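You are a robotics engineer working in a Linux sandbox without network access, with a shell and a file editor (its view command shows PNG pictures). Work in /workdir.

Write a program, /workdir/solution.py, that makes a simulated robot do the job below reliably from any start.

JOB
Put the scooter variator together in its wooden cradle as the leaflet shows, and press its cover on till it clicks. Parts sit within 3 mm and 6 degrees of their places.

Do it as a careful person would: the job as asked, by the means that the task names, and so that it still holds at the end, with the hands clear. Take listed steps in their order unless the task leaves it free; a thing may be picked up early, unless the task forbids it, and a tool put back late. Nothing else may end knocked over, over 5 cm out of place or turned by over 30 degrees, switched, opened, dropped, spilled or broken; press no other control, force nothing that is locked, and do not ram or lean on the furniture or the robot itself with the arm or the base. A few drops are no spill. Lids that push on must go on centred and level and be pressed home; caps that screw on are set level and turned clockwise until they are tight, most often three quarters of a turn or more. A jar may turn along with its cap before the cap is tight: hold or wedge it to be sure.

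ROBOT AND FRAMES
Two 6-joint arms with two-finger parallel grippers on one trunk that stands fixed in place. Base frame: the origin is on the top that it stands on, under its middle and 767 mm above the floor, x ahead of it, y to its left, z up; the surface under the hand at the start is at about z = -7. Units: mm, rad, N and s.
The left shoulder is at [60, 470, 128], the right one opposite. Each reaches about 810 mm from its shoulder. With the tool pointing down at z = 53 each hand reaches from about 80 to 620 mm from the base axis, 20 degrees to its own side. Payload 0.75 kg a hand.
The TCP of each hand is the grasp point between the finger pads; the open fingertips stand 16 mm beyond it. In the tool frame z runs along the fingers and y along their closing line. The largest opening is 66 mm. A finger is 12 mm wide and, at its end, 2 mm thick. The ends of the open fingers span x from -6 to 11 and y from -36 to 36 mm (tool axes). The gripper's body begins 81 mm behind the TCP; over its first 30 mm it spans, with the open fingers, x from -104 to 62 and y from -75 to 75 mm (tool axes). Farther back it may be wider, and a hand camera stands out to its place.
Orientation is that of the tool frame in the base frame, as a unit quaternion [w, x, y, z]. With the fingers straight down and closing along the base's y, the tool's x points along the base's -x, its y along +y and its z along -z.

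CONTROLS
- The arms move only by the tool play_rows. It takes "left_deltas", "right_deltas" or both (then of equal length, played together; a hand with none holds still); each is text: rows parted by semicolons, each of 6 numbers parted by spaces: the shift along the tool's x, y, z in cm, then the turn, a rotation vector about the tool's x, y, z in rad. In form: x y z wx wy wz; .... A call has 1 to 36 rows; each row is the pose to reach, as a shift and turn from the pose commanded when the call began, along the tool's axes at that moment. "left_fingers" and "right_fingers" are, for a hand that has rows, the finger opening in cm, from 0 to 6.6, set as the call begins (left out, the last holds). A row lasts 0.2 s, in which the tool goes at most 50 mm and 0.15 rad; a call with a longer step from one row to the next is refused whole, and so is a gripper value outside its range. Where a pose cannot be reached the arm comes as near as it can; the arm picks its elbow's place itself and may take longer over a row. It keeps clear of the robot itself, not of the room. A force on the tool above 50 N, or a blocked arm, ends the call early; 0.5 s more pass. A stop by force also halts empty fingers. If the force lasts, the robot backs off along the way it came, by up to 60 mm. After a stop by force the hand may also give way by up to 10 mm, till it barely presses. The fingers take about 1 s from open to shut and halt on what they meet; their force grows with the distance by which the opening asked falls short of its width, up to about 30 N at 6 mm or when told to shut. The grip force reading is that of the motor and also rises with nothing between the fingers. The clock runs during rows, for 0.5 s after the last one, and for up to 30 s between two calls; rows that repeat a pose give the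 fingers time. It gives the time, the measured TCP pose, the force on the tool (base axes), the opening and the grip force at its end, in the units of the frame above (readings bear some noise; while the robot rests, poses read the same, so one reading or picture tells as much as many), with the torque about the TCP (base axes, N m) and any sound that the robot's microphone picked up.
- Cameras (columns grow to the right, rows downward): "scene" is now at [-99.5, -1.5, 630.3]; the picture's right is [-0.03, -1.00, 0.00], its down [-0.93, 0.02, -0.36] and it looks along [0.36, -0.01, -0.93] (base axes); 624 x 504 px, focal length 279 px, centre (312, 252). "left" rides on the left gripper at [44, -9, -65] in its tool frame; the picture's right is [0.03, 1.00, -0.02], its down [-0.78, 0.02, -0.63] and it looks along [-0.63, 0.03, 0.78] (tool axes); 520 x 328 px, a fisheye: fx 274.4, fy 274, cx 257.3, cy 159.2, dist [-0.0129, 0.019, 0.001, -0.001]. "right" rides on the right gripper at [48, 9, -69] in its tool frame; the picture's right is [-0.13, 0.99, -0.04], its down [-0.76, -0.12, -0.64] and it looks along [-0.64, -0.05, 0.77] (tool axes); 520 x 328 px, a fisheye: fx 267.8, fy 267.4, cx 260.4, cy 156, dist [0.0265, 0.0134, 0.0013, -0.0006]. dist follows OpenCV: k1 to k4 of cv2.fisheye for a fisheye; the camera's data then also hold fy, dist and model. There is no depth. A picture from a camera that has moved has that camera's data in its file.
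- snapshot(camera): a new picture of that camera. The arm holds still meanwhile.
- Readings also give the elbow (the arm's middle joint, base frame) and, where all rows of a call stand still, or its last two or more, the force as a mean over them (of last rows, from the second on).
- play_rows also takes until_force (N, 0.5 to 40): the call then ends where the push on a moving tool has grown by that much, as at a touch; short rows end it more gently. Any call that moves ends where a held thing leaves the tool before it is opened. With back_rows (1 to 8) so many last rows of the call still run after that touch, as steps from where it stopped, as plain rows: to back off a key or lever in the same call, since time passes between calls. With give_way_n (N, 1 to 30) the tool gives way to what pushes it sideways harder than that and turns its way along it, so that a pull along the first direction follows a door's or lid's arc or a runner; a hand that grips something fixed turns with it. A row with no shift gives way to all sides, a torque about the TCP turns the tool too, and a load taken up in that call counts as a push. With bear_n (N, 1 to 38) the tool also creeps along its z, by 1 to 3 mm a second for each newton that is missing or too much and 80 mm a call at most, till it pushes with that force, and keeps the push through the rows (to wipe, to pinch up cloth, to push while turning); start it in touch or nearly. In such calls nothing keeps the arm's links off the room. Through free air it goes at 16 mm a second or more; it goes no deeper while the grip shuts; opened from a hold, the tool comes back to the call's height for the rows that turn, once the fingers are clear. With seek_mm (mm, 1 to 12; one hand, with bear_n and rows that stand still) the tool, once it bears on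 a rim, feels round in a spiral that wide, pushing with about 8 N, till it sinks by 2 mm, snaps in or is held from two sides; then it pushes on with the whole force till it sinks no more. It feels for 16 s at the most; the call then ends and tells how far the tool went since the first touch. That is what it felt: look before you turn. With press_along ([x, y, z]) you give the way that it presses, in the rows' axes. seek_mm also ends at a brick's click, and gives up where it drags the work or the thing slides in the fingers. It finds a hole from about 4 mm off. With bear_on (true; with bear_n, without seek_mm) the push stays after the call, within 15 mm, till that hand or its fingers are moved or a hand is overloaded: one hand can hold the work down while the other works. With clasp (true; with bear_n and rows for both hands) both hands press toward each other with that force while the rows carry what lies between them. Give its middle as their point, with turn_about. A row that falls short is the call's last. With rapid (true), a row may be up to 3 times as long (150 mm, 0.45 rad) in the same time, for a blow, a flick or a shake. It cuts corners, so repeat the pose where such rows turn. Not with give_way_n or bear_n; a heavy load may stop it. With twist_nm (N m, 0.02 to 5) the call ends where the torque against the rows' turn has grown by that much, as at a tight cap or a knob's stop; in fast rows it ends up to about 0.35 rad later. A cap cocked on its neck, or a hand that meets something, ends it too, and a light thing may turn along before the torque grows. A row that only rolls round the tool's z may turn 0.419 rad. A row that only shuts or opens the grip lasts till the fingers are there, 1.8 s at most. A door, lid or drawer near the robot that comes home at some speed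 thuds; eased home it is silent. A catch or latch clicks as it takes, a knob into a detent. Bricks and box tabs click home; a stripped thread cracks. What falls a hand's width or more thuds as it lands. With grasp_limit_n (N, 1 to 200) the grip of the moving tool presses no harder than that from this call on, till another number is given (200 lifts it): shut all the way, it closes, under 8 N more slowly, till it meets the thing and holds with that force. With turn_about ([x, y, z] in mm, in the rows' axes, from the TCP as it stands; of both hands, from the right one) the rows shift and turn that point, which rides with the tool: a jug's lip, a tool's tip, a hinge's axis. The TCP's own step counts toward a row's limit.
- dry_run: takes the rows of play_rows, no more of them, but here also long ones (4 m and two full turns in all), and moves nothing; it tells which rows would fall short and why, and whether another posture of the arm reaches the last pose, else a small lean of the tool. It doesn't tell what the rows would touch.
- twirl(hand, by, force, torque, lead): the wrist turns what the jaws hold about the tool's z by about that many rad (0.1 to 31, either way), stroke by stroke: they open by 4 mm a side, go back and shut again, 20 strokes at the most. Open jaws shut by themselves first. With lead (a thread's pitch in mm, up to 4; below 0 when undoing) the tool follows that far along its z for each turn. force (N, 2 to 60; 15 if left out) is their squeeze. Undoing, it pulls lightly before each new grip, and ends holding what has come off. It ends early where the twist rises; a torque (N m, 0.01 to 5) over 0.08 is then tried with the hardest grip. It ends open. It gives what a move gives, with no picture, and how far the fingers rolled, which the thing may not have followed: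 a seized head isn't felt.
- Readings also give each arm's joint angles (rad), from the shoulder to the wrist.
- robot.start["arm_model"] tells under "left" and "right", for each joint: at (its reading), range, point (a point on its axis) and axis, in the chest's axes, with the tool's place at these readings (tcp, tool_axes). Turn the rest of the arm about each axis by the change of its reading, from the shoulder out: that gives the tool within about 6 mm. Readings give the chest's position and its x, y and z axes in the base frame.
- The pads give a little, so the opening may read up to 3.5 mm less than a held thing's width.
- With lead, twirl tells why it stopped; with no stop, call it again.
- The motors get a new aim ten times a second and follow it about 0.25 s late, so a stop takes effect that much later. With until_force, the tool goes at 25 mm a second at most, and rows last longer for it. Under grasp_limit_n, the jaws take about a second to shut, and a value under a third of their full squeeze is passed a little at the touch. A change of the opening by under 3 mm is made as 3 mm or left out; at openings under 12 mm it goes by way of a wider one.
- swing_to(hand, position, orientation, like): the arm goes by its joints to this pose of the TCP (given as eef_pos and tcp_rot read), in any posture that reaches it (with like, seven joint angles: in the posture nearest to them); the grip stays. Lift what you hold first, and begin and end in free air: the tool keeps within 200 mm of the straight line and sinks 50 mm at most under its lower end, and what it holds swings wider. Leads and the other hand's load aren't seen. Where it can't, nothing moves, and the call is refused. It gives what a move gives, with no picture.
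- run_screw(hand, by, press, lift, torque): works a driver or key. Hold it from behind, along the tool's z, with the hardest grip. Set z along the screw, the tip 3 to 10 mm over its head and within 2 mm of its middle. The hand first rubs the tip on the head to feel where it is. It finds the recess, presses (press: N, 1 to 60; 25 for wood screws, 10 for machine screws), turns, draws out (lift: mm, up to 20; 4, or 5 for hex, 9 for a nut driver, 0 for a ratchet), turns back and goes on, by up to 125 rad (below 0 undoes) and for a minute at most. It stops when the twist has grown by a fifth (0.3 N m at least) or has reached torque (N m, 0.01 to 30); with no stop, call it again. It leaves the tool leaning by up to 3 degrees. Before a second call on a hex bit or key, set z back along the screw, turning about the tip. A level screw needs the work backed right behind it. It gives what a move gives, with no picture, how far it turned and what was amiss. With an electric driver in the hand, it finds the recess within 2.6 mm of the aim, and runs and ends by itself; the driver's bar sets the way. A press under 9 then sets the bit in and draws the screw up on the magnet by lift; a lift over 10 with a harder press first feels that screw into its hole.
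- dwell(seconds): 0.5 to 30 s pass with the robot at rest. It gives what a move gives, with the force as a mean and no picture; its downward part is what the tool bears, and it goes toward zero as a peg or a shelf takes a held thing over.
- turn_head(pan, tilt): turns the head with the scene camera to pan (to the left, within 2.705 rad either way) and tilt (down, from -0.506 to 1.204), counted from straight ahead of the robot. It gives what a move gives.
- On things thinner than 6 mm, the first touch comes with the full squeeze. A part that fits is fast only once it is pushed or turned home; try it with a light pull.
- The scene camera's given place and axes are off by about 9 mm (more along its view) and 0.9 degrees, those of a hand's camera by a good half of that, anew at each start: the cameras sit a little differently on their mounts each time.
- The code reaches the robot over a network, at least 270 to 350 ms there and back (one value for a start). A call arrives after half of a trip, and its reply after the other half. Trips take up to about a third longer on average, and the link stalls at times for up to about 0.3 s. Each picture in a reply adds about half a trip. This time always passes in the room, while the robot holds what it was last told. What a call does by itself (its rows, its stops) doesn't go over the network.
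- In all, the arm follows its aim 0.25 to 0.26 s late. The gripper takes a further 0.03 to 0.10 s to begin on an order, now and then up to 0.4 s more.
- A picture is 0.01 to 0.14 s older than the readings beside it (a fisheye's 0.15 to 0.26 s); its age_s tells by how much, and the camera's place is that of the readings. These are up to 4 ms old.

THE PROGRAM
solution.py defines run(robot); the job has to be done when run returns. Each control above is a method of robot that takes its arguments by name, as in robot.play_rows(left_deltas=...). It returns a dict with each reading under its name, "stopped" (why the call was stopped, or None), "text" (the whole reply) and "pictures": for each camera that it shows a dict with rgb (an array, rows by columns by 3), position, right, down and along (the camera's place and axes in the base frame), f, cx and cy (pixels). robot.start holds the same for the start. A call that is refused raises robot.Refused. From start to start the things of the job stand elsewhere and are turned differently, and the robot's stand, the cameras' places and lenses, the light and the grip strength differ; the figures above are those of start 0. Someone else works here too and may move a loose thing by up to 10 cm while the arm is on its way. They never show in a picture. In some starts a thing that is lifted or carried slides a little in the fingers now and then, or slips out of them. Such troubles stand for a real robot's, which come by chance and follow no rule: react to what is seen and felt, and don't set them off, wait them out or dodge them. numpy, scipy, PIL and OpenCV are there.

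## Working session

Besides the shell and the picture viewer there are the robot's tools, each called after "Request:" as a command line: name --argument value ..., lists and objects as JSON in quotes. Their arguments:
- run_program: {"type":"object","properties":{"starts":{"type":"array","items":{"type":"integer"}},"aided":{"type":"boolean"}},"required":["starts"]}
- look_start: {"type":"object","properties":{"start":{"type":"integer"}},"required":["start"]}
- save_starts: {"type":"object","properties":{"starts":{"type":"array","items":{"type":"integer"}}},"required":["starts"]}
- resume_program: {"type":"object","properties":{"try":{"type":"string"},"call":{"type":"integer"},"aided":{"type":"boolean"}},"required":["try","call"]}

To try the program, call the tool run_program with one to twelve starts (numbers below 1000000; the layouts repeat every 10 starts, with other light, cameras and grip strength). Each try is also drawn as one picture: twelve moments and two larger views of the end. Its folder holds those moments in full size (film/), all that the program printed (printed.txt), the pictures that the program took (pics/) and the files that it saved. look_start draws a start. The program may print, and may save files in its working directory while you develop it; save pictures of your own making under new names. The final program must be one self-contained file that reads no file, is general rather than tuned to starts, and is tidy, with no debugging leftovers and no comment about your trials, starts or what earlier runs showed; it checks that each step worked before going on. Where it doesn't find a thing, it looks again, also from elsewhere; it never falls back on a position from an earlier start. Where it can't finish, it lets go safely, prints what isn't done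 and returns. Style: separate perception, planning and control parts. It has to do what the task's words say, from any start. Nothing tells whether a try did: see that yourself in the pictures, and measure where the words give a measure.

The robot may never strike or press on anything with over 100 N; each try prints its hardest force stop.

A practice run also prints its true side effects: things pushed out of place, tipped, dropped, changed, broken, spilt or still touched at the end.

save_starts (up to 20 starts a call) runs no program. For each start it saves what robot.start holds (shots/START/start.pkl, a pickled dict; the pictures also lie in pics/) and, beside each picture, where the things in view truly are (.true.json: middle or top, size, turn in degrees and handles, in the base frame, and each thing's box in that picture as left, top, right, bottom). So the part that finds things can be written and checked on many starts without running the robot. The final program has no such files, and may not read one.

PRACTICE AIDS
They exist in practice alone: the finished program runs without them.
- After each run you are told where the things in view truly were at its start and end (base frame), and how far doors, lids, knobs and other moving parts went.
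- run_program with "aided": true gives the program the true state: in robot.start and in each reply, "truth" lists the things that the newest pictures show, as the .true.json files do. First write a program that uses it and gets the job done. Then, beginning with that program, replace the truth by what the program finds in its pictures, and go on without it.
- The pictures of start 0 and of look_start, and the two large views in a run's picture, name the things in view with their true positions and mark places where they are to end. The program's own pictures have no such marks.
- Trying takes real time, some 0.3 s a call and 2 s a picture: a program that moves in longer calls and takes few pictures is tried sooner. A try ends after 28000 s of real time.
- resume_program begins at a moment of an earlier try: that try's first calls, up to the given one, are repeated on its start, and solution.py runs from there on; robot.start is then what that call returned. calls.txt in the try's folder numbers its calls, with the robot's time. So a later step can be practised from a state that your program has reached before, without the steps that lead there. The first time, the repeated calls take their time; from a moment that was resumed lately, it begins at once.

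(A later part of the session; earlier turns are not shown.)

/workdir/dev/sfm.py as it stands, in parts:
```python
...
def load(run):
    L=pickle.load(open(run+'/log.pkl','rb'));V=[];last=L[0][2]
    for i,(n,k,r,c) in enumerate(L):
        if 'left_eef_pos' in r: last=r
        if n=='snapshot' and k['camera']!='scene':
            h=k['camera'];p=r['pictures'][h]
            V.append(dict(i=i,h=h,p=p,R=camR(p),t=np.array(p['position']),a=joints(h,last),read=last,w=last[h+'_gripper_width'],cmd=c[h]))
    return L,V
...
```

Request:
run_program --starts '[161,162,163,164,165,166,167,168,169,170]'

```text
start 161: the program ran to its end; ended at 1159 s after 655 calls; force stops 0; side effects: none; picture: runs/044_start161/film.png
truly, at the start (base frame, mm): yellow roller middle [209.0, 223.0, 19.0], turned -156.0 degrees; yellow roller middle [194.0, 185.0, 19.0], turned -173.0 degrees; yellow roller middle [220.0, 129.0, 19.0], turned -7.0 degrees; yellow roller middle [245.0, 239.0, 19.0], turned 10.0 degrees; yellow roller middle [155.0, 271.0, 19.0], turned 171.0 degrees; yellow roller middle [277.0, 136.0, 19.0], turned 173.0 degrees; ramp plate middle [238.0, -76.0, 25.0], turned -49.0 degrees; slide piece middle [153.0, -28.0, 5.0], turned 41.0 degrees; slide piece middle [158.0, 144.0, 17.0], turned -56.0 degrees; slide piece middle [272.0, 185.0, 17.0], turned 29.0 degrees; variator cover middle [332.0, -135.0, 24.0], turned 160.0 degrees; variator pulley middle [270.0, 32.0, 31.0], turned -83.0 degrees; blue parts board middle [270.0, 32.0, 11.0], turned -83.0 degrees; variator leaflet middle [490.0, 48.0, 136.0], turned -83.0 degrees; rag middle [294.0, -404.0, 17.0], its own corners [[288.0, -393.0, 9.0], [322.0, -415.0, 0.0], [451.0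, -370.0, 0.0], [222.0, -331.0, 5.0]], 45% lying open
truly, at the end (base frame, mm): ramp plate middle [270.0, 33.0, 47.0], turned 157.0 degrees; slide piece middle [233.0, 29.0, 44.0], turned -173.0 degrees; slide piece middle [292.0, 3.0, 44.0], turned -53.0 degrees; slide piece middle [285.0, 67.0, 45.0], turned 67.0 degrees; variator cover middle [270.0, 33.0, 50.0], turned 136.0 degrees; rag middle [294.0, -404.0, 17.0], its own corners [[288.0, -393.0, 9.0], [322.0, -415.0, 0.0], [451.0, -370.0, 0.0], [222.0, -331.0, 5.0]], 45% lying open
The variator is together, and its cover has clicked.

start 162: the program ran to its end; ended at 977 s after 555 calls; force stops 0; side effects: none; picture: runs/044_start162/film.png
truly, at the start (base frame, mm): yellow roller middle [183.0, 130.0, 11.0], turned -169.0 degrees; yellow roller middle [160.0, 15.0, 11.0], turned -84.0 degrees; yellow roller middle [311.0, -87.0, 11.0], turned 121.0 degrees; yellow roller middle [204.0, 224.0, 11.0], turned -8.0 degrees; yellow roller middle [208.0, 172.0, 11.0], turned 177.0 degrees; yellow roller middle [263.0, 127.0, 11.0], turned 109.0 degrees; ramp plate middle [224.0, -83.0, 17.0], turned -139.0 degrees; slide piece middle [177.0, 177.0, 9.0], turned -178.0 degrees; slide piece middle [147.0, 229.0, 9.0], turned -51.0 degrees; slide piece middle [115.0, 174.0, -2.0], turned 29.0 degrees; variator cover middle [300.0, -172.0, 16.0], turned 74.0 degrees; variator leaflet middle [473.0, 36.0, 128.0], turned -84.0 degrees; variator pulley middle [253.0, 22.0, 23.0], turned -84.0 degrees; blue parts board middle [253.0, 22.0, 3.0], turned -84.0 degrees; rag middle [274.0, -414.0, 9.0], its own corners [[267.0, -403.0, 0.0], [301.0, -426.0, -9.0], [431.0, -382.0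, -8.0], [202.0, -341.0, -4.0]], 45% lying open; drive plate middle [694.0, -252.0, 7.0], turned -86.0 degrees
truly, at the end (base frame, mm): ramp plate middle [253.0, 23.0, 39.0], turned -84.0 degrees; slide piece middle [269.0, 57.0, 37.0], turned 66.0 degrees; slide piece middle [216.0, 19.0, 36.0], turned -174.0 degrees; slide piece middle [275.0, -7.0, 36.0], turned -54.0 degrees; variator cover middle [253.0, 22.0, 43.0], turned -71.0 degrees; rag middle [274.0, -414.0, 9.0], its own corners [[267.0, -403.0, 0.0], [301.0, -426.0, -9.0], [431.0, -382.0, -8.0], [202.0, -341.0, -4.0]], 45% lying open
The variator is together, and its cover has clicked.

start 163: the program ran to its end; ended at 1045 s after 609 calls; force stops 0; side effects: none; picture: runs/044_start163/film.png
truly, at the start (base frame, mm): yellow roller middle [188.0, 245.0, 19.0], turned -160.0 degrees; yellow roller middle [197.0, 193.0, 19.0], turned 176.0 degrees; yellow roller middle [238.0, 145.0, 19.0], turned -2.0 degrees; yellow roller middle [272.0, 247.0, 19.0], turned -180.0 degrees; yellow roller middle [275.0, 197.0, 19.0], turned 0.0 degrees; yellow roller middle [298.0, 148.0, 19.0], turned -163.0 degrees; ramp plate middle [242.0, -90.0, 26.0], turned 9.0 degrees; slide piece middle [117.0, 280.0, 4.0], turned -151.0 degrees; slide piece middle [194.0, 316.0, 5.0], turned -167.0 degrees; slide piece middle [398.0, 330.0, 4.0], turned -77.0 degrees; variator cover middle [365.0, -163.0, 25.0], turned 93.0 degrees; rag middle [288.0, -408.0, 16.0], its own corners [[283.0, -397.0, 7.0], [316.0, -422.0, -2.0], [447.0, -383.0, -1.0], [220.0, -332.0, 3.0]], 45% lying open; drive plate middle [669.0, -286.0, 15.0], turned -65.0 degrees; variator leaflet middle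 [507.0, 33.0, 132.0], turned -86.0 degrees; variator pulley middle [287.0, 28.0, 32.0], turned -86.0 degrees
truly, at the end (base frame, mm): ramp plate middle [287.0, 29.0, 48.0], turned -86.0 degrees; slide piece middle [309.0, -4.0, 45.0], turned -56.0 degrees; slide piece middle [248.0, 26.0, 46.0], turned -176.0 degrees; slide piece middle [304.0, 64.0, 46.0], turned 64.0 degrees; variator cover middle [287.0, 29.0, 52.0], turned 37.0 degrees; rag middle [288.0, -408.0, 16.0], its own corners [[283.0, -397.0, 7.0], [316.0, -422.0, -2.0], [447.0, -383.0, -1.0], [220.0, -332.0, 3.0]], 45% lying open
The variator is together, and its cover has clicked.

start 164: the program ran to its end; ended at 1096 s after 611 calls; force stops 0; side effects: none; picture: runs/044_start164/film.png
truly, at the start (base frame, mm): yellow roller middle [227.0, 199.0, 12.0], turned 96.0 degrees; yellow roller middle [190.0, 187.0, 12.0], turned -168.0 degrees; yellow roller middle [174.0, 144.0, 12.0], turned -174.0 degrees; yellow roller middle [223.0, 237.0, 12.0], turned 7.0 degrees; yellow roller middle [323.0, 178.0, 12.0], turned -124.0 degrees; yellow roller middle [232.0, 150.0, 12.0], turned -171.0 degrees; ramp plate middle [208.0, -80.0, 19.0], turned 60.0 degrees; slide piece middle [74.0, 212.0, -2.0], turned 16.0 degrees; slide piece middle [164.0, 241.0, 11.0], turned 97.0 degrees; slide piece middle [130.0, 182.0, 11.0], turned 174.0 degrees; variator cover middle [325.0, -142.0, 18.0], turned -65.0 degrees; variator pulley middle [245.0, 34.0, 25.0], turned -84.0 degrees; blue parts board middle [245.0, 34.0, 4.0], turned -84.0 degrees; variator leaflet middle [477.0, 38.0, 122.0], turned -84.0 degrees
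truly, at the end (base frame, mm): ramp plate middle [245.0, 35.0, 41.0], turned 35.0 degrees; slide piece middle [268.0, 3.0, 38.0], turned -54.0 degrees; slide piece middle [207.0, 31.0, 38.0], turned -174.0 degrees; slide piece middle [261.0, 70.0, 38.0], turned 66.0 degrees; variator cover middle [246.0, 34.0, 44.0], turned 167.0 degrees; rag middle [265.0, -401.0, 10.0], its own corners [[259.0, -391.0, 1.0], [292.0, -414.0, -8.0], [422.0, -370.0, -7.0], [193.0, -328.0, -3.0]], 45% lying open; drive plate middle [607.0, -275.0, 9.0], turned -50.0 degrees
The variator is together, and its cover has clicked.

start 165: the program ran to its end; ended at 1153 s after 650 calls; force stops 0; side effects: none; picture: runs/044_start165/film.png
truly, at the start (base frame, mm): yellow roller middle [203.0, 114.0, 14.0], turned 73.0 degrees; yellow roller middle [230.0, 217.0, 14.0], turned 1.0 degrees; yellow roller middle [231.0, 168.0, 14.0], turned 1.0 degrees; yellow roller middle [290.0, 169.0, 14.0], turned -89.0 degrees; yellow roller middle [229.0, 266.0, 14.0], turned -1.0 degrees; yellow roller middle [202.0, 44.0, 14.0], turned -103.0 degrees; ramp plate middle [249.0, -98.0, 21.0], turned 78.0 degrees; slide piece middle [289.0, 218.0, 12.0], turned 109.0 degrees; slide piece middle [378.0, 256.0, 12.0], turned 131.0 degrees; slide piece middle [288.0, 258.0, 12.0], turned -98.0 degrees; variator cover middle [355.0, -159.0, 20.0], turned -80.0 degrees; variator pulley middle [292.0, 52.0, 27.0], turned -89.0 degrees; variator leaflet middle [527.0, 49.0, 116.0], turned -87.0 degrees; blue parts board middle [292.0, 52.0, 6.0], turned -89.0 degrees; rag middle [275.0, -384.0, 12.0], its own corners [[270.0, -373.0, 3.0], [302.0, -399.0, -6.0], [435.0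, -366.0, -5.0], [210.0, -305.0, -1.0]], 45% lying open; drive plate middle [693.0, -256.0, 12.0], turned 124.0 degrees
truly, at the end (base frame, mm): ramp plate middle [290.0, 53.0, 43.0], turned 32.0 degrees; variator cover middle [291.0, 53.0, 46.0], turned -149.0 degrees; rag middle [275.0, -384.0, 12.0], its own corners [[270.0, -373.0, 3.0], [302.0, -399.0, -6.0], [435.0, -366.0, -5.0], [210.0, -305.0, -1.0]], 45% lying open
The variator is together, and its cover has clicked.

start 166: the program ran to its end; ended at 885 s after 545 calls; force stops 0; side effects: none; picture: runs/044_start166/film.png
truly, at the start (base frame, mm): yellow roller middle [167.0, 275.0, 16.0], turned -140.0 degrees; yellow roller middle [234.0, 255.0, 16.0], turned -8.0 degrees; yellow roller middle [219.0, 207.0, 16.0], turned -85.0 degrees; yellow roller middle [269.0, 296.0, 16.0], turned 175.0 degrees; yellow roller middle [293.0, 255.0, 16.0], turned -169.0 degrees; yellow roller middle [235.0, 341.0, 16.0], turned -68.0 degrees; ramp plate middle [263.0, -31.0, 23.0], turned -21.0 degrees; slide piece middle [277.0, 213.0, 14.0], turned 173.0 degrees; slide piece middle [211.0, 304.0, 14.0], turned 173.0 degrees; slide piece middle [370.0, 8.0, 14.0], turned -23.0 degrees; variator cover middle [365.0, -69.0, 22.0], turned 85.0 degrees; rag middle [297.0, -339.0, 14.0], its own corners [[291.0, -329.0, 5.0], [325.0, -352.0, -4.0], [455.0, -311.0, -3.0], [227.0, -264.0, 1.0]], 45% lying open; drive plate middle [669.0, -198.0, 14.0], turned -77.0 degrees
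truly, at the end (base frame, mm): ramp plate middle [287.0, 96.0, 44.0], turned 36.0 degrees; variator cover middle [287.0, 97.0, 48.0], turned 121.0 degrees; rag middle [297.0, -339.0, 14.0], its own corners [[291.0, -329.0, 5.0], [325.0, -352.0, -4.0], [455.0, -311.0, -3.0], [227.0, -264.0, 1.0]], 45% lying open; variator pulley middle [287.0, 97.0, 29.0], turned -85.0 degrees; blue parts board middle [287.0, 97.0, 8.0], turned -85.0 degrees; variator leaflet middle [512.0, 96.0, 125.0], turned -85.0 degrees
The variator is together, and its cover has clicked.

start 167: the program ran to its end; ended at 1176 s after 607 calls; force stops 0; side effects: none; picture: runs/044_start167/film.png
truly, at the start (base frame, mm): yellow roller middle [203.0, 176.0, 13.0], turned 96.0 degrees; yellow roller middle [347.0, 271.0, 13.0], turned 113.0 degrees; yellow roller middle [209.0, 127.0, 13.0], turned -175.0 degrees; yellow roller middle [158.0, 254.0, 13.0], turned 146.0 degrees; yellow roller middle [261.0, 183.0, 13.0], turned 98.0 degrees; yellow roller middle [267.0, 134.0, 13.0], turned 4.0 degrees; ramp plate middle [252.0, -115.0, 20.0], turned -98.0 degrees; slide piece middle [363.0, 322.0, 0.0], turned -46.0 degrees; slide piece middle [233.0, 239.0, 12.0], turned 162.0 degrees; slide piece middle [197.0, 223.0, 12.0], turned -173.0 degrees; variator cover middle [355.0, -181.0, 19.0], turned -77.0 degrees; variator pulley middle [281.0, 19.0, 26.0], turned -83.0 degrees; variator leaflet middle [508.0, 39.0, 125.0], turned -82.0 degrees; blue parts board middle [281.0, 19.0, 6.0], turned -83.0 degrees; cylinder head middle [691.0, 205.0, 44.0], turned -112.0 degrees; rag middle [306.0, -417.0, 11.0], its own corners [[300.0, -406.0, 3.0], [334.0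, -428.0, -6.0], [463.0, -383.0, -6.0], [233.0, -344.0, -1.0]], 45% lying open
truly, at the end (base frame, mm): ramp plate middle [278.0, 23.0, 42.0], turned 158.0 degrees; slide piece middle [302.0, -7.0, 39.0], turned -52.0 degrees; slide piece middle [292.0, 58.0, 40.0], turned 68.0 degrees; slide piece middle [240.0, 17.0, 39.0], turned -173.0 degrees; variator cover middle [278.0, 23.0, 46.0], turned 141.0 degrees; rag middle [306.0, -417.0, 11.0], its own corners [[300.0, -406.0, 3.0], [334.0, -428.0, -6.0], [463.0, -383.0, -6.0], [233.0, -344.0, -1.0]], 45% lying open
The variator is together, and its cover has clicked.

start 168: the program ran to its end; ended at 1004 s after 529 calls; force stops 0; side effects: none; picture: runs/044_start168/film.png
truly, at the start (base frame, mm): yellow roller middle [149.0, 246.0, 14.0], turned -137.0 degrees; yellow roller middle [184.0, 202.0, 14.0], turned -83.0 degrees; yellow roller middle [189.0, 155.0, 14.0], turned -173.0 degrees; yellow roller middle [212.0, 267.0, 14.0], turned 172.0 degrees; yellow roller middle [221.0, 204.0, 14.0], turned 175.0 degrees; yellow roller middle [247.0, 161.0, 14.0], turned 11.0 degrees; ramp plate middle [225.0, -71.0, 21.0], turned -99.0 degrees; slide piece middle [178.0, 271.0, 12.0], turned 179.0 degrees; slide piece middle [256.0, 334.0, 1.0], turned -105.0 degrees; slide piece middle [349.0, 41.0, 12.0], turned 105.0 degrees; variator cover middle [342.0, -157.0, 20.0], turned 9.0 degrees; rag middle [283.0, -389.0, 12.0], its own corners [[277.0, -379.0, 3.0], [311.0, -401.0, -6.0], [440.0, -356.0, -5.0], [211.0, -316.0, -1.0]], 45% lying open; variator pulley middle [260.0, 46.0, 27.0], turned -83.0 degrees; variator leaflet middle [487.0, 53.0, 117.0], turned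 -84.0 degrees; drive plate middle [647.0, -282.0, 12.0], turned -69.0 degrees; blue parts board middle [260.0, 46.0, 6.0], turned -83.0 degrees
truly, at the end (base frame, mm): ramp plate middle [260.0, 48.0, 42.0], turned 35.0 degrees; variator cover middle [260.0, 48.0, 46.0], turned -30.0 degrees; rag middle [283.0, -389.0, 12.0], its own corners [[277.0, -379.0, 3.0], [311.0, -401.0, -6.0], [440.0, -356.0, -5.0], [211.0, -316.0, -1.0]], 45% lying open
The variator is together, and its cover has clicked.

start 169: the program ran to its end; ended at 864 s after 489 calls; force stops 0; side effects: none; picture: runs/044_start169/film.png
truly, at the start (base frame, mm): yellow roller middle [175.0, 219.0, 14.0], turned -176.0 degrees; yellow roller middle [181.0, 170.0, 14.0], turned 5.0 degrees; yellow roller middle [322.0, -110.0, 14.0], turned -131.0 degrees; yellow roller middle [234.0, 226.0, 14.0], turned -173.0 degrees; yellow roller middle [239.0, 177.0, 14.0], turned 4.0 degrees; yellow roller middle [225.0, 118.0, 14.0], turned 77.0 degrees; ramp plate middle [234.0, -107.0, 21.0], turned -65.0 degrees; slide piece middle [290.0, 105.0, 13.0], turned -36.0 degrees; slide piece middle [117.0, 65.0, 1.0], turned -98.0 degrees; slide piece middle [186.0, 128.0, 13.0], turned -79.0 degrees; variator cover middle [323.0, -201.0, 20.0], turned 7.0 degrees; variator leaflet middle [479.0, 62.0, 131.0], turned -83.0 degrees; variator pulley middle [259.0, 12.0, 27.0], turned -83.0 degrees; blue parts board middle [259.0, 12.0, 6.0], turned -83.0 degrees; rag middle [284.0, -423.0, 12.0], its own corners [[278.0, -413.0, 3.0], [312.0, -435.0, -6.0], [441.0, -390.0, -5.0], [212.0, -351.0, -1.0]], 45% lying open; drive plate middle [673.0, -316.0, 11.0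], turned -54.0 degrees
truly, at the end (base frame, mm): ramp plate middle [259.0, 12.0, 43.0], turned -82.0 degrees; slide piece middle [221.0, 7.0, 40.0], turned -172.0 degrees; slide piece middle [283.0, -18.0, 40.0], turned -52.0 degrees; slide piece middle [274.0, 47.0, 40.0], turned 68.0 degrees; variator cover middle [260.0, 12.0, 47.0], turned -60.0 degrees; rag middle [284.0, -423.0, 12.0], its own corners [[278.0, -413.0, 3.0], [312.0, -435.0, -6.0], [441.0, -390.0, -5.0], [212.0, -351.0, -1.0]], 45% lying open; drive plate middle [673.0, -316.0, 11.0], turned -54.0 degrees
The variator is together, and its cover has clicked.

start 170: the program ran to its end; ended at 1042 s after 619 calls; force stops 0; side effects: none; picture: runs/044_start170/film.png
truly, at the start (base frame, mm): yellow roller middle [248.0, 234.0, 13.0], turned 179.0 degrees; yellow roller middle [248.0, 169.0, 13.0], turned 179.0 degrees; yellow roller middle [247.0, 139.0, 13.0], turned 179.0 degrees; yellow roller middle [288.0, 228.0, 13.0], turned 176.0 degrees; yellow roller middle [377.0, 274.0, 13.0], turned 153.0 degrees; yellow roller middle [304.0, 138.0, 13.0], turned -1.0 degrees; ramp plate middle [251.0, -104.0, 20.0], turned 58.0 degrees; slide piece middle [175.0, 60.0, 0.0], turned -87.0 degrees; slide piece middle [329.0, 175.0, 11.0], turned -12.0 degrees; slide piece middle [152.0, 89.0, 0.0], turned 3.0 degrees; variator cover middle [334.0, -180.0, 19.0], turned -83.0 degrees; variator pulley middle [302.0, 24.0, 25.0], turned -91.0 degrees; variator leaflet middle [523.0, 10.0, 131.0], turned -91.0 degrees; blue parts board middle [302.0, 24.0, 5.0], turned -91.0 degrees; rag middle [268.0, -411.0, 11.0], its own corners [[264.0, -400.0, 3.0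], [294.0, -427.0, -7.0], [428.0, -399.0, -6.0], [206.0, -329.0, -1.0]], 45% lying open
truly, at the end (base frame, mm): ramp plate middle [302.0, 24.0, 41.0], turned 29.0 degrees; variator cover middle [302.0, 24.0, 45.0], turned 21.0 degrees; rag middle [268.0, -411.0, 11.0], its own corners [[264.0, -400.0, 3.0], [294.0, -427.0, -7.0], [428.0, -399.0, -6.0], [206.0, -329.0, -1.0]], 45% lying open
The variator is together, and its cover has clicked.
```

```bash
cd /workdir && for s in 161 162 163 164 165 166 167 168 169 170; do d=runs/044_start$s; echo "== $s: swing_to $(grep -c swing_to $d/calls.txt) pics $(ls $d/pics/*.png | wc -l)"; cat $d/printed.txt; done; ls runs/044_start161 runs/044_start161/film; head -12 runs/044_start161/calls.txt | cut -c1-250; ls runs/044_start161/pics | head -8; ls runs/044_start161/pics | tail -4
```

```text
== 161: swing_to 3 pics 142
The variator is together, and its cover has clicked.
== 162: swing_to 2 pics 118
The variator is together, and its cover has clicked.
== 163: swing_to 2 pics 124
The variator is together, and its cover has clicked.
== 164: swing_to 3 pics 139
The variator is together, and its cover has clicked.
== 165: swing_to 3 pics 140
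The variator is together, and its cover has clicked.
== 166: swing_to 2 pics 114
The variator is together, and its cover has clicked.
== 167: swing_to 2 pics 121
The variator is together, and its cover has clicked.
== 168: swing_to 2 pics 109
The variator is together, and its cover has clicked.
== 169: swing_to 2 pics 111
The variator is together, and its cover has clicked.
== 170: swing_to 2 pics 128
The variator is together, and its cover has clicked.
runs/044_start161:
calls.txt
film
film.png
pics
printed.txt
solution.py

runs/044_start161/film:
00_0s.png
01_44s.png
02_70s.png
03_140s.png
04_208s.png
05_290s.png
06_361s.png
07_514s.png
08_707s.png
09_933s.png
10_1035s.png
11_1159s.png
1 0.9 s swing_to
2 2.0 s swing_to
3 4.7 s play_rows
4 10.8 s play_rows
5 11.2 s snapshot
6 14.2 s play_rows
7 14.5 s snapshot
8 17.1 s play_rows
9 17.5 s snapshot
10 20.3 s play_rows
11 20.6 s snapshot
12 24.9 s play_rows
000_left.json
000_left.png
000_right.json
000_right.png
000_scene.json
000_scene.png
006_right.json
006_right.png
704_right.json
704_right.png
707_right.json
707_right.png
```

View /workdir/runs/044_start165/film.png

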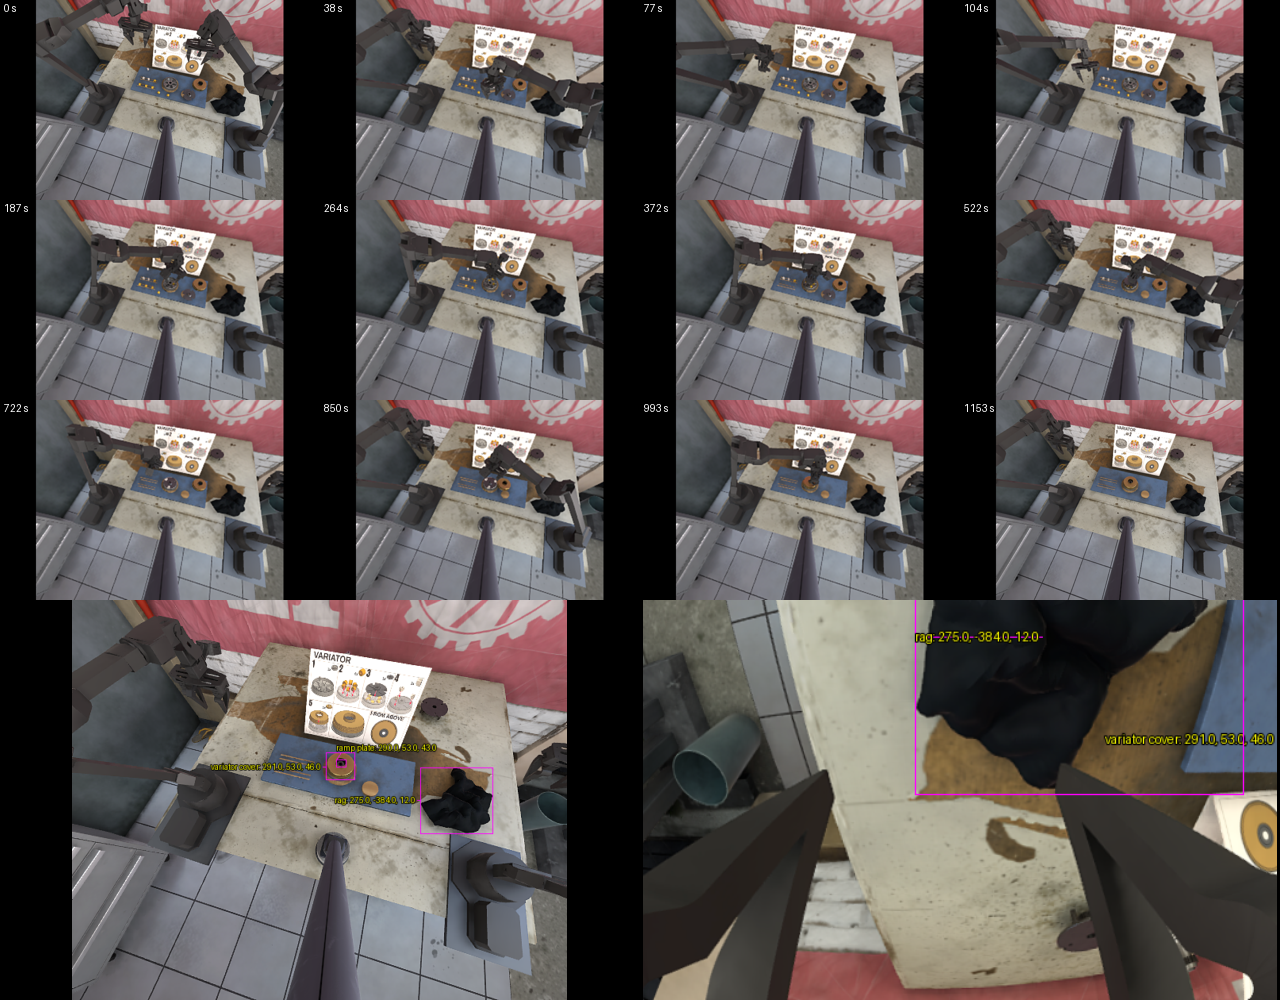

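```bash
cd /workdir && cat runs/044_start161/pics/704_right.json; echo; ls runs/044_start161/pics/*.png | xargs -n1 basename | sed 's/.png//' | tr '\n' ' '; echo; grep -n -B6 -A6 "swing_to" runs/044_start161/calls.txt | tail -16; grep -n "swing_to" solution.py; cat dev/py
```

```text
{"position": [339.9, 0.0, 177.3], "right": [-0.5606, -0.8239, 0.0827], "down": [-0.6886, 0.5193, 0.506], "along": [-0.4598, 0.2268, -0.8586], "f": 276.3, "cx": 246.1, "cy": 164.2, "fy": 275.8, "dist": [0.0347, 0.0109, -0.0028, -0.0018], "model": "fisheye", "age_s": 0.205}
000_left 000_right 000_scene 006_right 008_right 011_right 013_right 016_right 018_right 021_right 023_right 026_right 028_right 031_right 033_right 036_right 038_right 043_left 045_left 048_left 050_left 053_left 055_left 058_left 060_left 063_left 065_left 068_left 070_left 073_left 075_left 078_left 080_left 083_left 085_left 098_left 114_left 117_left 119_left 122_left 134_left 151_left 153_left 155_left 158_left 170_left 187_left 189_left 191_left 194_left 205_left 221_left 223_left 225_left 227_left 238_left 255_left 257_left 259_left 263_left 267_left 269_left 271_left 274_left 276_left 278_left 280_left 291_left 306_left 308_left 311_left 314_right 316_right 318_right 321_right 336_right 338_right 341_right 343_right 345_right 347_right 350_right 361_right 377_right 379_right 381_right 384_left 397_left 399_left 401_left 403_left 405_left 408_left 410_left 421_left 437_left 439_left 441_left 443_left 445_left 447_left 449_left 461_left 477_left 479_left 481_left 484_left 507_left 509_left 511_left 514_left 526_left 528_left 530_left 532_left 534_left 536_left 539_left 562_left 564_left 566_left 569_left 589_left 591_left 593_left 595_left 606_left 624_left 626_left 628_left 632_right 634_right 636_right 638_right 648_right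 670_right 672_right 674_right 676_right 702_right 704_right 707_right 
7-7 14.5 s snapshot
8-8 17.1 s play_rows
--
288-288 520.6 s play_rows
289-289 521.6 s play_rows
290-290 522.7 s play_rows
291-291 523.9 s play_rows
292-292 525.6 s play_rows
293-293 528.5 s play_rows
294:294 529.5 s swing_to
295-295 530.8 s play_rows
296-296 532.2 s play_rows
297-297 537.0 s play_rows
298-298 537.4 s snapshot
299-299 540.4 s play_rows
300-300 540.7 s snapshot
1674:        self.read(self.call(self.robot.swing_to, hand=self.hand, position=pose[:3, 3].tolist(),
#!/bin/bash
cd /workdir; export OMP_NUM_THREADS=1 OPENBLAS_NUM_THREADS=1 PYTHONPATH=/workdir/dev:$PYTHONPATH; exec python "$@"
```

```bash
cd /workdir && grep -n "^class \|^def \|^# ==\|^# [A-Z]" solution.py | sed -n 1,200p | awk 'NR>0' | cut -c1-110 | tail -90
```

```text
463:class Thing:
508:# ======================================================================================
509:# Perception: pictures
510:# ======================================================================================
512:def sample(image, pixels):
522:def blur(image, sigma):
526:def gradients(image, sigma):
532:def disc(radius):
536:def told_camera_pose(picture):
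541:class Lens:
557:class View:
623:def edge_field(right, down, floor):
629:# ======================================================================================
630:# Perception: fitting edge models
631:# ======================================================================================
638:def visible_edges(thing, view, blockers=()):
651:def doubled(normals):
656:def nearest_edges(view, pixels, normals, reach):
669:def assess(thing, views, blockers=()):
680:def fit(guess, views, freedom, reaches=(4, 3, 2, 1.5, 1.5), blockers=(), axes=np.eye(3), prior=None):
713:def sweep(guesses, views, offsets, softness=1.0, blockers=()):
728:def level_offsets(radius, step):
734:# ======================================================================================
735:# Perception: the bench
736:# ======================================================================================
738:class Bench:
853:# ======================================================================================
854:# Perception: calibrating the arms and their cameras
855:# ======================================================================================
857:class Rig:
892:def sight_fingers(views):
913:def patch_shift(window, patch):
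928:class Marks:
984:def calibrate(views, bench):
1021:# ======================================================================================
1022:# Perception: finding the parts
1023:# ======================================================================================
1025:def overhead(views, points):
1040:def roundness(edges, radius, width):
1049:def peaks(score, points, floor, spacing):
1055:def likely_spots(shape, scale, colours, edges, points):
1071:def best_views(views, point, blockers, count=4):
1088:def locate(shape, scale, ground, views, blockers=()):
1104:def find_board(views, height):
1125:def measure_board(bench, views):
1136:def find_pulley(bench, views):
1147:def take_stock(bench, views, middle=None):
1178:# ======================================================================================
1179:# Perception: the assembly and the part in the fingers
1180:# ======================================================================================
1182:def track_pulley(bench, views):
1199:def track_plate(bench, views):
1205:def sits(part, seat):
1217:def track_cover(bench, views):
1229:def colour_spots(bench, shape, views):
1249:def resting_poses(bench, shape, middle):
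1262:def fit_askew(bench, guess, views):
1271:def find_stray(bench, shape, views, middle):
1287:def check_seats(bench, shape, views):
1306:def sight_part(bench, part, view):
1314:def sight_pulley(bench, held, view):
1321:def sight_load(load, view):
1337:# ======================================================================================
1338:# Planning
1339:# ======================================================================================
1348:def hand_pose(tips, yaw, pitch=0.0, roll=0.0):
1353:def parking_pose(rig):
1358:def tips_of(pose):
1362:def clearance(bench, pose, fingers, ignore=()):
1368:def straight(start, goal, step):
1376:def crossing(rig, start, goal):
1387:def playable(rig, poses):
1394:def plan_route(rig, bench, start, goal, opening, load=None):
1424:def viewpoint(rig, target, distance, yaw, pitch, roll=0.0):
1430:def usable(rig, bench, pose, gap=12):
1437:def plan_survey(rig, bench, variant=0):
1457:def plan_looks(rig, bench, start, target, nearest, count=3):
1481:class Transfer:
1493:def grasps(part, grips=None):
1507:def strain(rig, pose, lean=52 * DEG):
1515:class Planner:
1617:# ======================================================================================
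1618:# Control: the arms
1619:# ======================================================================================
1621:class Arm:
1783:# ======================================================================================
1784:# Control: the job
1785:# ======================================================================================
1787:class Job:
2178:def run(robot):
```

```bash
cd /workdir && cat > dev/audit.py <<'EOF'
import sys, json, glob, os, numpy as np, cv2
P = {161:(270,32,31),162:(253,22,23),163:(287,28,32),164:(245,34,25),165:(292,52,27),166:(287,97,29),167:(280,21,26),168:(260,46,27),169:(259,12,27),170:(302,24,25)}
def crops(s, size=150, half=75):
    out=[]
    for f in sorted(glob.glob(f'runs/044_start{s}/pics/*.png')):
        if 'scene' in f: continue
        c=json.load(open(f[:-4]+'.json')); im=cv2.imread(f)
        d=np.array(P[s])+[0,0,8]-np.array(c['position'])
        q=np.array([d@c['right'],d@c['down'],d@c['along']])
        th=np.arctan2(np.hypot(*q[:2]),q[2]); r=np.linalg.norm(q)
        u=c['cx']+c['f']*th*q[0]/np.hypot(*q[:2]); v=c['cy']+c['f']*th*q[1]/np.hypot(*q[:2])
        if not(40<u<480 and 20<v<300) or r>260: continue
        k=half/r*c['f']/(size/2)
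        M=np.array([[k,0,u-k*size/2],[0,k,v-k*size/2]])
        w=cv2.warpAffine(im,M,(size,size),flags=cv2.INTER_CUBIC|cv2.WARP_INVERSE_MAP)
        out.append((os.path.basename(f)[:-4],w))
    return out
def label(w,t):
    w=w.copy(); cv2.putText(w,t,(2,11),0,.4,(0,0,0),3); cv2.putText(w,t,(2,11),0,.4,(255,255,255),1); return w
def sheet(tiles,cols,path):
    while len(tiles)%cols: tiles.append(np.zeros_like(tiles[0]))
    cv2.imwrite(path,np.vstack([np.hstack(tiles[i:i+cols]) for i in range(0,len(tiles),cols)]))
if __name__=='__main__':
    for s in map(int,sys.argv[1:]):
        cs=[(n,w) for n,w in crops(s,128,68) if int(n[:3])>85]
        sheet([label(w,n[:5]) for n,w in cs],10,f'/tmp/audit_{s}.png'); print(s,len(cs))
EOF
dev/py dev/audit.py 161 162 163 164 165 166 167 168 169 170; sed -n 1787,2185p solution.py
```

```text
161 84
162 63
163 63
164 66
165 90
166 64
167 65
168 60
169 60
170 75
class Job:
    """Carries out the leaflet's steps. One hand works at a time while the other is parked."""

    def __init__(self, robot):
        self.robot, self.bench = robot, None
        self.arms = {hand: Arm(robot, hand) for hand in HANDS}
        self.arm = self.arms["left"]                # the arm at work
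        self.move, self.failed = None, []           # the latest transfer, and those that went wrong
        self.surveys, self.setbacks = 0, 0          # counted so as to vary the viewpoints

    def planner(self, part):
        rigs = sorted((arm.rig for arm in self.arms.values()), key=lambda rig: rig is not self.arm.rig)
        return Planner(part, rigs, self.bench, self.failed)

    @property
    def clicked(self):
        return any(arm.heard_click for arm in self.arms.values())

    # ---- getting about

    def travel(self, goal, opening=None):
        arm = self.arm
        route = plan_route(arm.rig, self.bench, arm.pose, goal, max(arm.opening, opening or 0), arm.load)
        if route is None:
            raise Setback(f"the {arm.hand} hand found no free way")
        arm.follow(route, opening)

    def park(self):
        self.travel(parking_pose(self.arm.rig), WIDE)

    def use(self, hand):
        """Hands the work over to the given hand."""
        if hand != self.arm.hand:
            self.park()
            self.arm = self.arms[hand]

    # ---- looking

    def look_from(self, poses):
        views = []
        for pose in poses:
            with suppress(Setback):
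                self.travel(pose, WIDE)
                views.append(self.arm.look())
        return views

    def look_at(self, point, nearest=135):
        """Three views of a point; the hand that is at work takes them unless it is too far off."""
        if length(point - self.arm.chain.shoulder) > 620:
            self.use(min(HANDS, key=lambda hand: length(point - self.arms[hand].chain.shoulder)))
        nearest += 10 * (self.setbacks % 3)
        views = self.look_from(plan_looks(self.arm.rig, self.bench, self.arm.pose, point, nearest))
        if len(views) < 2:
            raise Setback(f"the {self.arm.hand} hand found no place to look from")
        return views

    def survey(self):
        """Views of the whole bench from both hands; no two surveys in a row are alike."""
        views = []
        for hand in reversed(HANDS):
            self.use(hand)
            views += self.look_from(plan_survey(self.arm.rig, self.bench, self.surveys))
        self.surveys += 1
        return views

    def sight_board(self):
        """Finds the board roughly with the head camera; if need be with the hands aside and the head turned."""
        picture = self.robot.start["pictures"]["scene"]
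        for pan, tilt in ((0.0, 1.2), (0.0, 0.9), (0.4, 1.1), (-0.4, 1.1), (0.0, 1.05)):
            if board := find_board([View(picture)], 5.0):
                return board
            for arm in self.arms.values():
                arm.follow(straight(arm.pose, parking_pose(arm.rig), 30))
            self.robot.turn_head(pan=pan, tilt=tilt)
            picture = self.robot.snapshot(camera="scene")["pictures"]["scene"]
        raise Unfinished("the parts board was not found")

    def prepare(self):
        """Calibrates the arms and finds the board, the pulley and the parts."""
        for arm in self.arms.values():
            arm.anchor()
        bench = self.bench = Bench(self.sight_board(), [arm.chain.shoulder for arm in self.arms.values()])
        views, trouble = [], None
        for _ in range(3):
            try:
                views += self.survey()
                calibrate(views, bench)
                bench.board = measure_board(bench, views)
                bench.pulley = find_pulley(bench, views)
                take_stock(bench, views)
                return
            except Setback as setback:
                trouble = setback
        raise Unfinished(trouble)

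    def search(self, shape):
        """Looks the whole bench over again, and then closely at what may be a missing part."""
        views = self.survey()
        self.bench.move_board(measure_board(self.bench, views))
        for suspect in [part for part in take_stock(self.bench, views) if part.shape is shape][:3]:
            if self.bench.missing(shape) > 0:
                with suppress(Setback):
                    self.examine(suspect)
        self.review(shape)

    def seek(self, shape):
        """Searches from changing viewpoints till a missing part turns up."""
        missing = self.bench.missing(shape)
        for _ in range(4):
            self.search(shape)
            if self.bench.missing(shape) < missing:
                return
        raise Unfinished(f"a {shape.name} was not found")

    def look_round(self, shape, spot):
        """If a part is missing, looks for it near the spot where it was lost."""
        bench = self.bench
        if bench.missing(shape) < 1:
            return
        with suppress(Setback):
            views = self.look_at(spot, 190)
            take_stock(bench, views, spot)
            if shape.count == bench.missing(shape) == 1 and (stray := find_stray(bench, shape, views, spot)):
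                bench.admit(stray)

    def review(self, shape):
        """Checks the pulley, and the parts of one shape in it."""
        views = self.look_at(self.bench.pulley.position)
        if not (shape is COVER and track_cover(self.bench, views)):
            track_pulley(self.bench, views)
        check_seats(self.bench, shape, views)
        if shape is SLIDE:
            track_plate(self.bench, views)

    def examine(self, guess):
        """Takes a close look at a loose part, to learn on which face it lies."""
        bench = self.bench
        views = self.look_at(guess.position)
        bench.forget(guess)
        ground = np.r_[guess.position[:2], bench.level(guess.position)]
        part = locate(guess.shape, guess.scale, ground, views, bench.others(guess))
        bench.admit(part)
        if part not in bench.loose:
            bench.phantoms.append(guess.position)
            raise Setback(f"the {part.shape.name} is not where it was expected")
        return part

    # ---- handling parts

    def grip(self, move):
        """Takes a last look from above, and shuts the fingers on the part."""
        self.use(move.rig.hand)
        arm, bench, self.move = self.arm, self.bench, move
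        self.travel(shift(z=HOVER) @ move.grasp, move.opening)
        view = arm.look()
        part = sight_part(bench, move.part, view)
        bench.forget(move.part)
        if part.match < min(SURE, 0.8 * move.part.match):
            raise Setback(f"the {part.shape.name} is no longer where it was")
        grasp = part.pose @ inverse(move.part.pose) @ move.grasp
        self.move = replace(move, part=part, grasp=grasp)
        for _ in range(4):
            arm.follow(straight(arm.pose, shift(z=18) @ grasp, 7))
            arm.creep(Fingers.tips, tips_of(grasp), 3.5)
            if abs((tips_of(arm.pose) - tips_of(grasp)) @ grasp[:3, 1]) < move.tolerance:
                break
        arm.set_fingers(0)
        if not -move.leeway < arm.opening - move.width < 1.5:
            if arm.opening < 3:
                bench.phantoms.append(part.position)
            raise Setback(f"the fingers missed the {part.shape.name}")
        hold = inverse(grasp) @ part.pose
        hold[[0, 2], 3] = apply(inverse(arm.pose), part.position)[[0, 2]]
        arm.load = part.at(hold)

    def pick_up(self, move):
        """Grips a part; if the rails pinch it, a light and steady pull draws it out."""
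        if not self.bench.wedges(move.part):
            return self.grip(move)
        self.use(move.rig.hand)
        self.travel(shift(z=HOVER - 9) @ move.grasp, move.opening)
        self.arm.rise(9, 3)
        unladen = self.arm.upward_force
        self.grip(move)
        if not self.arm.draw(unladen):
            self.arm.creep(self.arm.load.position, move.part.position)
            self.let_go()
            raise Setback("a roller is stuck between the rails")

    def carry(self, goal, height):
        """Brings the held part to a height above its goal pose."""
        self.arm.rise(20)
        self.travel(shift(z=height) @ goal @ inverse(self.arm.load.pose))

    def let_go(self):
        """Opens the fingers a little and draws them up."""
        arm = self.arm
        arm.load = None
        if arm.opening < WIDE - 4:
            arm.set_fingers(arm.opening + 4)
        if (height := self.bench.pulley.position[2] + 45 - tips_of(arm.pose)[2]) > 5:
            arm.rise(min(height, 35))

    def lay_down(self, goal):
        """Sets the held part down until it touches."""
        self.carry(goal, 20)
        arm = self.arm
        arm.creep(arm.load.position, goal[:3, 3] - 1.5 * Z, 3.5)
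        self.bench.loose.insert(0, arm.load.at(goal))
        self.let_go()

    def put_back(self):
        """Sets the held part down where it was taken; one out of the pulley goes to a free spot."""
        arm, part, grasp = self.arm, self.move.part, self.move.grasp
        if self.bench.on_pulley(part):
            grasp = max((shift(*spot - part.foot) @ grasp for spot in self.bench.free_spots(part)),
                        key=arm.rig.room, default=grasp)
        self.lay_down(grasp @ arm.load.pose)

    def line_up(self, seat):
        """Looks at the held part and the pulley under it, and squares the part with its seat."""
        arm, bench = self.arm, self.bench
        view = arm.look()
        held = sight_load(arm.load, view)
        pulley = sight_pulley(bench, held, view)
        if held.match < FOUND:
            raise Setback(f"the {held.shape.name} has shifted in the fingers")
        if held.shape.count > 1:        # the large parts hide the pulley
            if pulley.match < FOUND:
                raise Setback("the pulley is no longer where it was")
            seat = pulley.pose @ inverse(bench.pulley.pose) @ seat
        arm.load = held.at(inverse(arm.pose) @ held.pose)
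        final = seat @ inverse(arm.load.pose)
        if arm.rig.room(final) < 0.03 or clearance(bench, final, Fingers(arm.opening + 2)) < -1.5:
            raise Setback(f"the {held.shape.name} has turned too far in the fingers")
        arm.follow(straight(arm.pose, shift(z=HOVER - 7) @ final, 5))
        return seat

    def lower(self, goal):
        """Lowers the held part into its seat; where it catches, it is lifted and tried a little aside."""
        arm = self.arm
        for aside in 0.7 * np.array([0 * X, -X, X, Y, -Y]):
            seat = self.line_up(goal)
            left = arm.creep(arm.load.position, apply(seat, aside))
            if left < 3:
                return
            arm.rise(max(5, HOVER - left))
        raise Setback(f"the {arm.load.shape.name} doesn't go into its seat")

    def hook(self, goal):
        """Lowers the cover aslant and draws its low side up to the pulley's rim, which centres it."""
        arm, middle = self.arm, goal[:3, 3] + 8.5 * Z
        outward, low_side, _ = arm.axes
        self.line_up(shift(*middle + 1.5 * low_side) @ turn(outward, -6 * DEG) @ pose_of(goal[:3, :3]))
        arm.creep(arm.load.position, middle + 1.5 * low_side)
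        arm.sidle(arm.load.position, middle - 1.2 * low_side)

    def insert(self, move):
        """Takes a part to its seat, and checks that it sits there."""
        self.pick_up(move)
        self.carry(move.goal, HOVER)
        if move.part.shape is COVER:
            for arm in self.arms.values():
                arm.heard_click = False
            self.hook(move.goal)
        else:
            self.lower(move.goal)
        self.bench.fitted.append(move.part.at(move.goal))
        self.let_go()
        self.review(move.part.shape)

    # ---- the steps

    def advance(self, shape):
        """Brings a loose part into its seat, or a step nearer to that."""
        bench = self.bench
        parts = [part for part in bench.loose if part.shape is shape]
        if not parts:
            return self.seek(shape)
        part = min(parts, key=lambda part: (not bench.on_pulley(part), bench.wedges(part)))
        if (part.match < SURE or shape is SLIDE) and not bench.on_pulley(part):
            part = self.examine(part)
        planner = self.planner(part)
        if move := planner.fitting(part):
            if move.rig is not self.arm.rig or not bench.fitted:
                seat = inverse(bench.pulley.pose) @ move.goal
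                self.use(move.rig.hand)
                track_pulley(bench, self.look_at(bench.pulley.position))
                move.goal = bench.pulley.pose @ seat
            self.insert(move)
        elif move := planner.turning(part) or (shape.count > 1 and planner.snatching(part)):
            self.pick_up(move)
            self.lay_down(move.goal)
            if bench.on_pulley(part):
                self.review(shape)
        else:
            bench.forget(part)
            self.failed.clear()
            raise Setback(f"no hand can take hold of a {shape.name}")

    def advance_slide(self, shape):
        """Centres the plate first, since a slide that catches on the edge of its notch would tip it."""
        plate = self.bench.seated(PLATE)
        for _ in range(3):
            off_centre = length(self.bench.pulley.to_own(plate.position)[:2]) > 0.6
            if off_centre and (move := self.planner(plate).centring()):
                self.grip(move)
                self.let_go()
                self.review(shape)
        if self.bench.free_seats(shape):
            self.advance(shape)

    def press_cover(self, shape):
        """Takes the seated cover by its neck and pushes it straight down till it clicks."""
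        if self.bench.free_seats(shape):
            return self.advance(shape)
        if not (move := self.planner(self.bench.seated(shape)).holding()):
            raise Setback("no hand can press the cover")
        self.grip(move)
        self.arm.load = None
        self.arm.press()
        self.let_go()
        self.review(shape)
        if not self.clicked:
            raise Setback("the cover has not clicked")

    def recover(self, shape):
        """Puts back what the hand holds, and looks afresh at the pulley and the place of the setback."""
        spot = tips_of(self.arm.pose)
        spot[2] = self.bench.level(spot)
        if self.arm.load:
            self.put_back()
        else:
            self.let_go()
        if shape.count == 1:            # a large part that has gone astray may hide the pulley
            self.look_round(shape, spot)
        try:
            self.review(shape)
        except Setback:
            self.search(shape)
        self.look_round(shape, spot)

    def persist(self, step, shape, done):
        """Repeats a step until it is done, recovering from setbacks."""
        trouble = None
        for _ in range(12 + 7 * shape.count):
            earlier = self.move
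            try:
                if trouble:
                    self.recover(shape)
                trouble = None
                if done():
                    return
                step(shape)
            except Setback as setback:
                trouble = setback
                self.setbacks += 1
                if self.move is not earlier:
                    self.failed.append(self.move)
        raise Unfinished(trouble or f"a {shape.name} was not found or would not stay in its seat")

    def assemble(self):
        self.prepare()
        for shape in ORDER:
            step = self.advance_slide if shape is SLIDE else self.advance
            self.persist(step, shape, lambda: not self.bench.free_seats(shape))
        self.persist(self.press_cover, COVER, lambda: self.clicked and not self.bench.free_seats(COVER))

    def withdraw(self):
        """Sets down what is held and takes the hand clear."""
        with suppress(Setback):
            if self.arm.load:
                self.put_back()
        with suppress(Setback):
            if self.arm.load:
                self.arm.creep(Fingers.tips, np.r_[tips_of(self.arm.pose)[:2], self.bench.table], 5)
        with suppress(Setback):
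            if self.move:
                self.let_go()
        with suppress(Setback):
            if self.bench:
                self.park()

    def left_to_do(self):
        counts = {shape: len(self.bench.free_seats(shape)) if self.move else shape.count for shape in ORDER}
        steps = [f"fit {count} x {shape.name}" for shape, count in counts.items() if count]
        if not self.clicked:
            steps.append("press the cover on")
        return ", ".join(steps) or "the last check"


def run(robot):
    job = Job(robot)
    try:
        job.assemble()
        print("The variator is together, and its cover has clicked.")
    except Exception as reason:         # whatever stops the job, the hand still lets go and comes clear
        print(f"Stopped: {reason}. Not done: {job.left_to_do()}.")
    job.withdraw()
```

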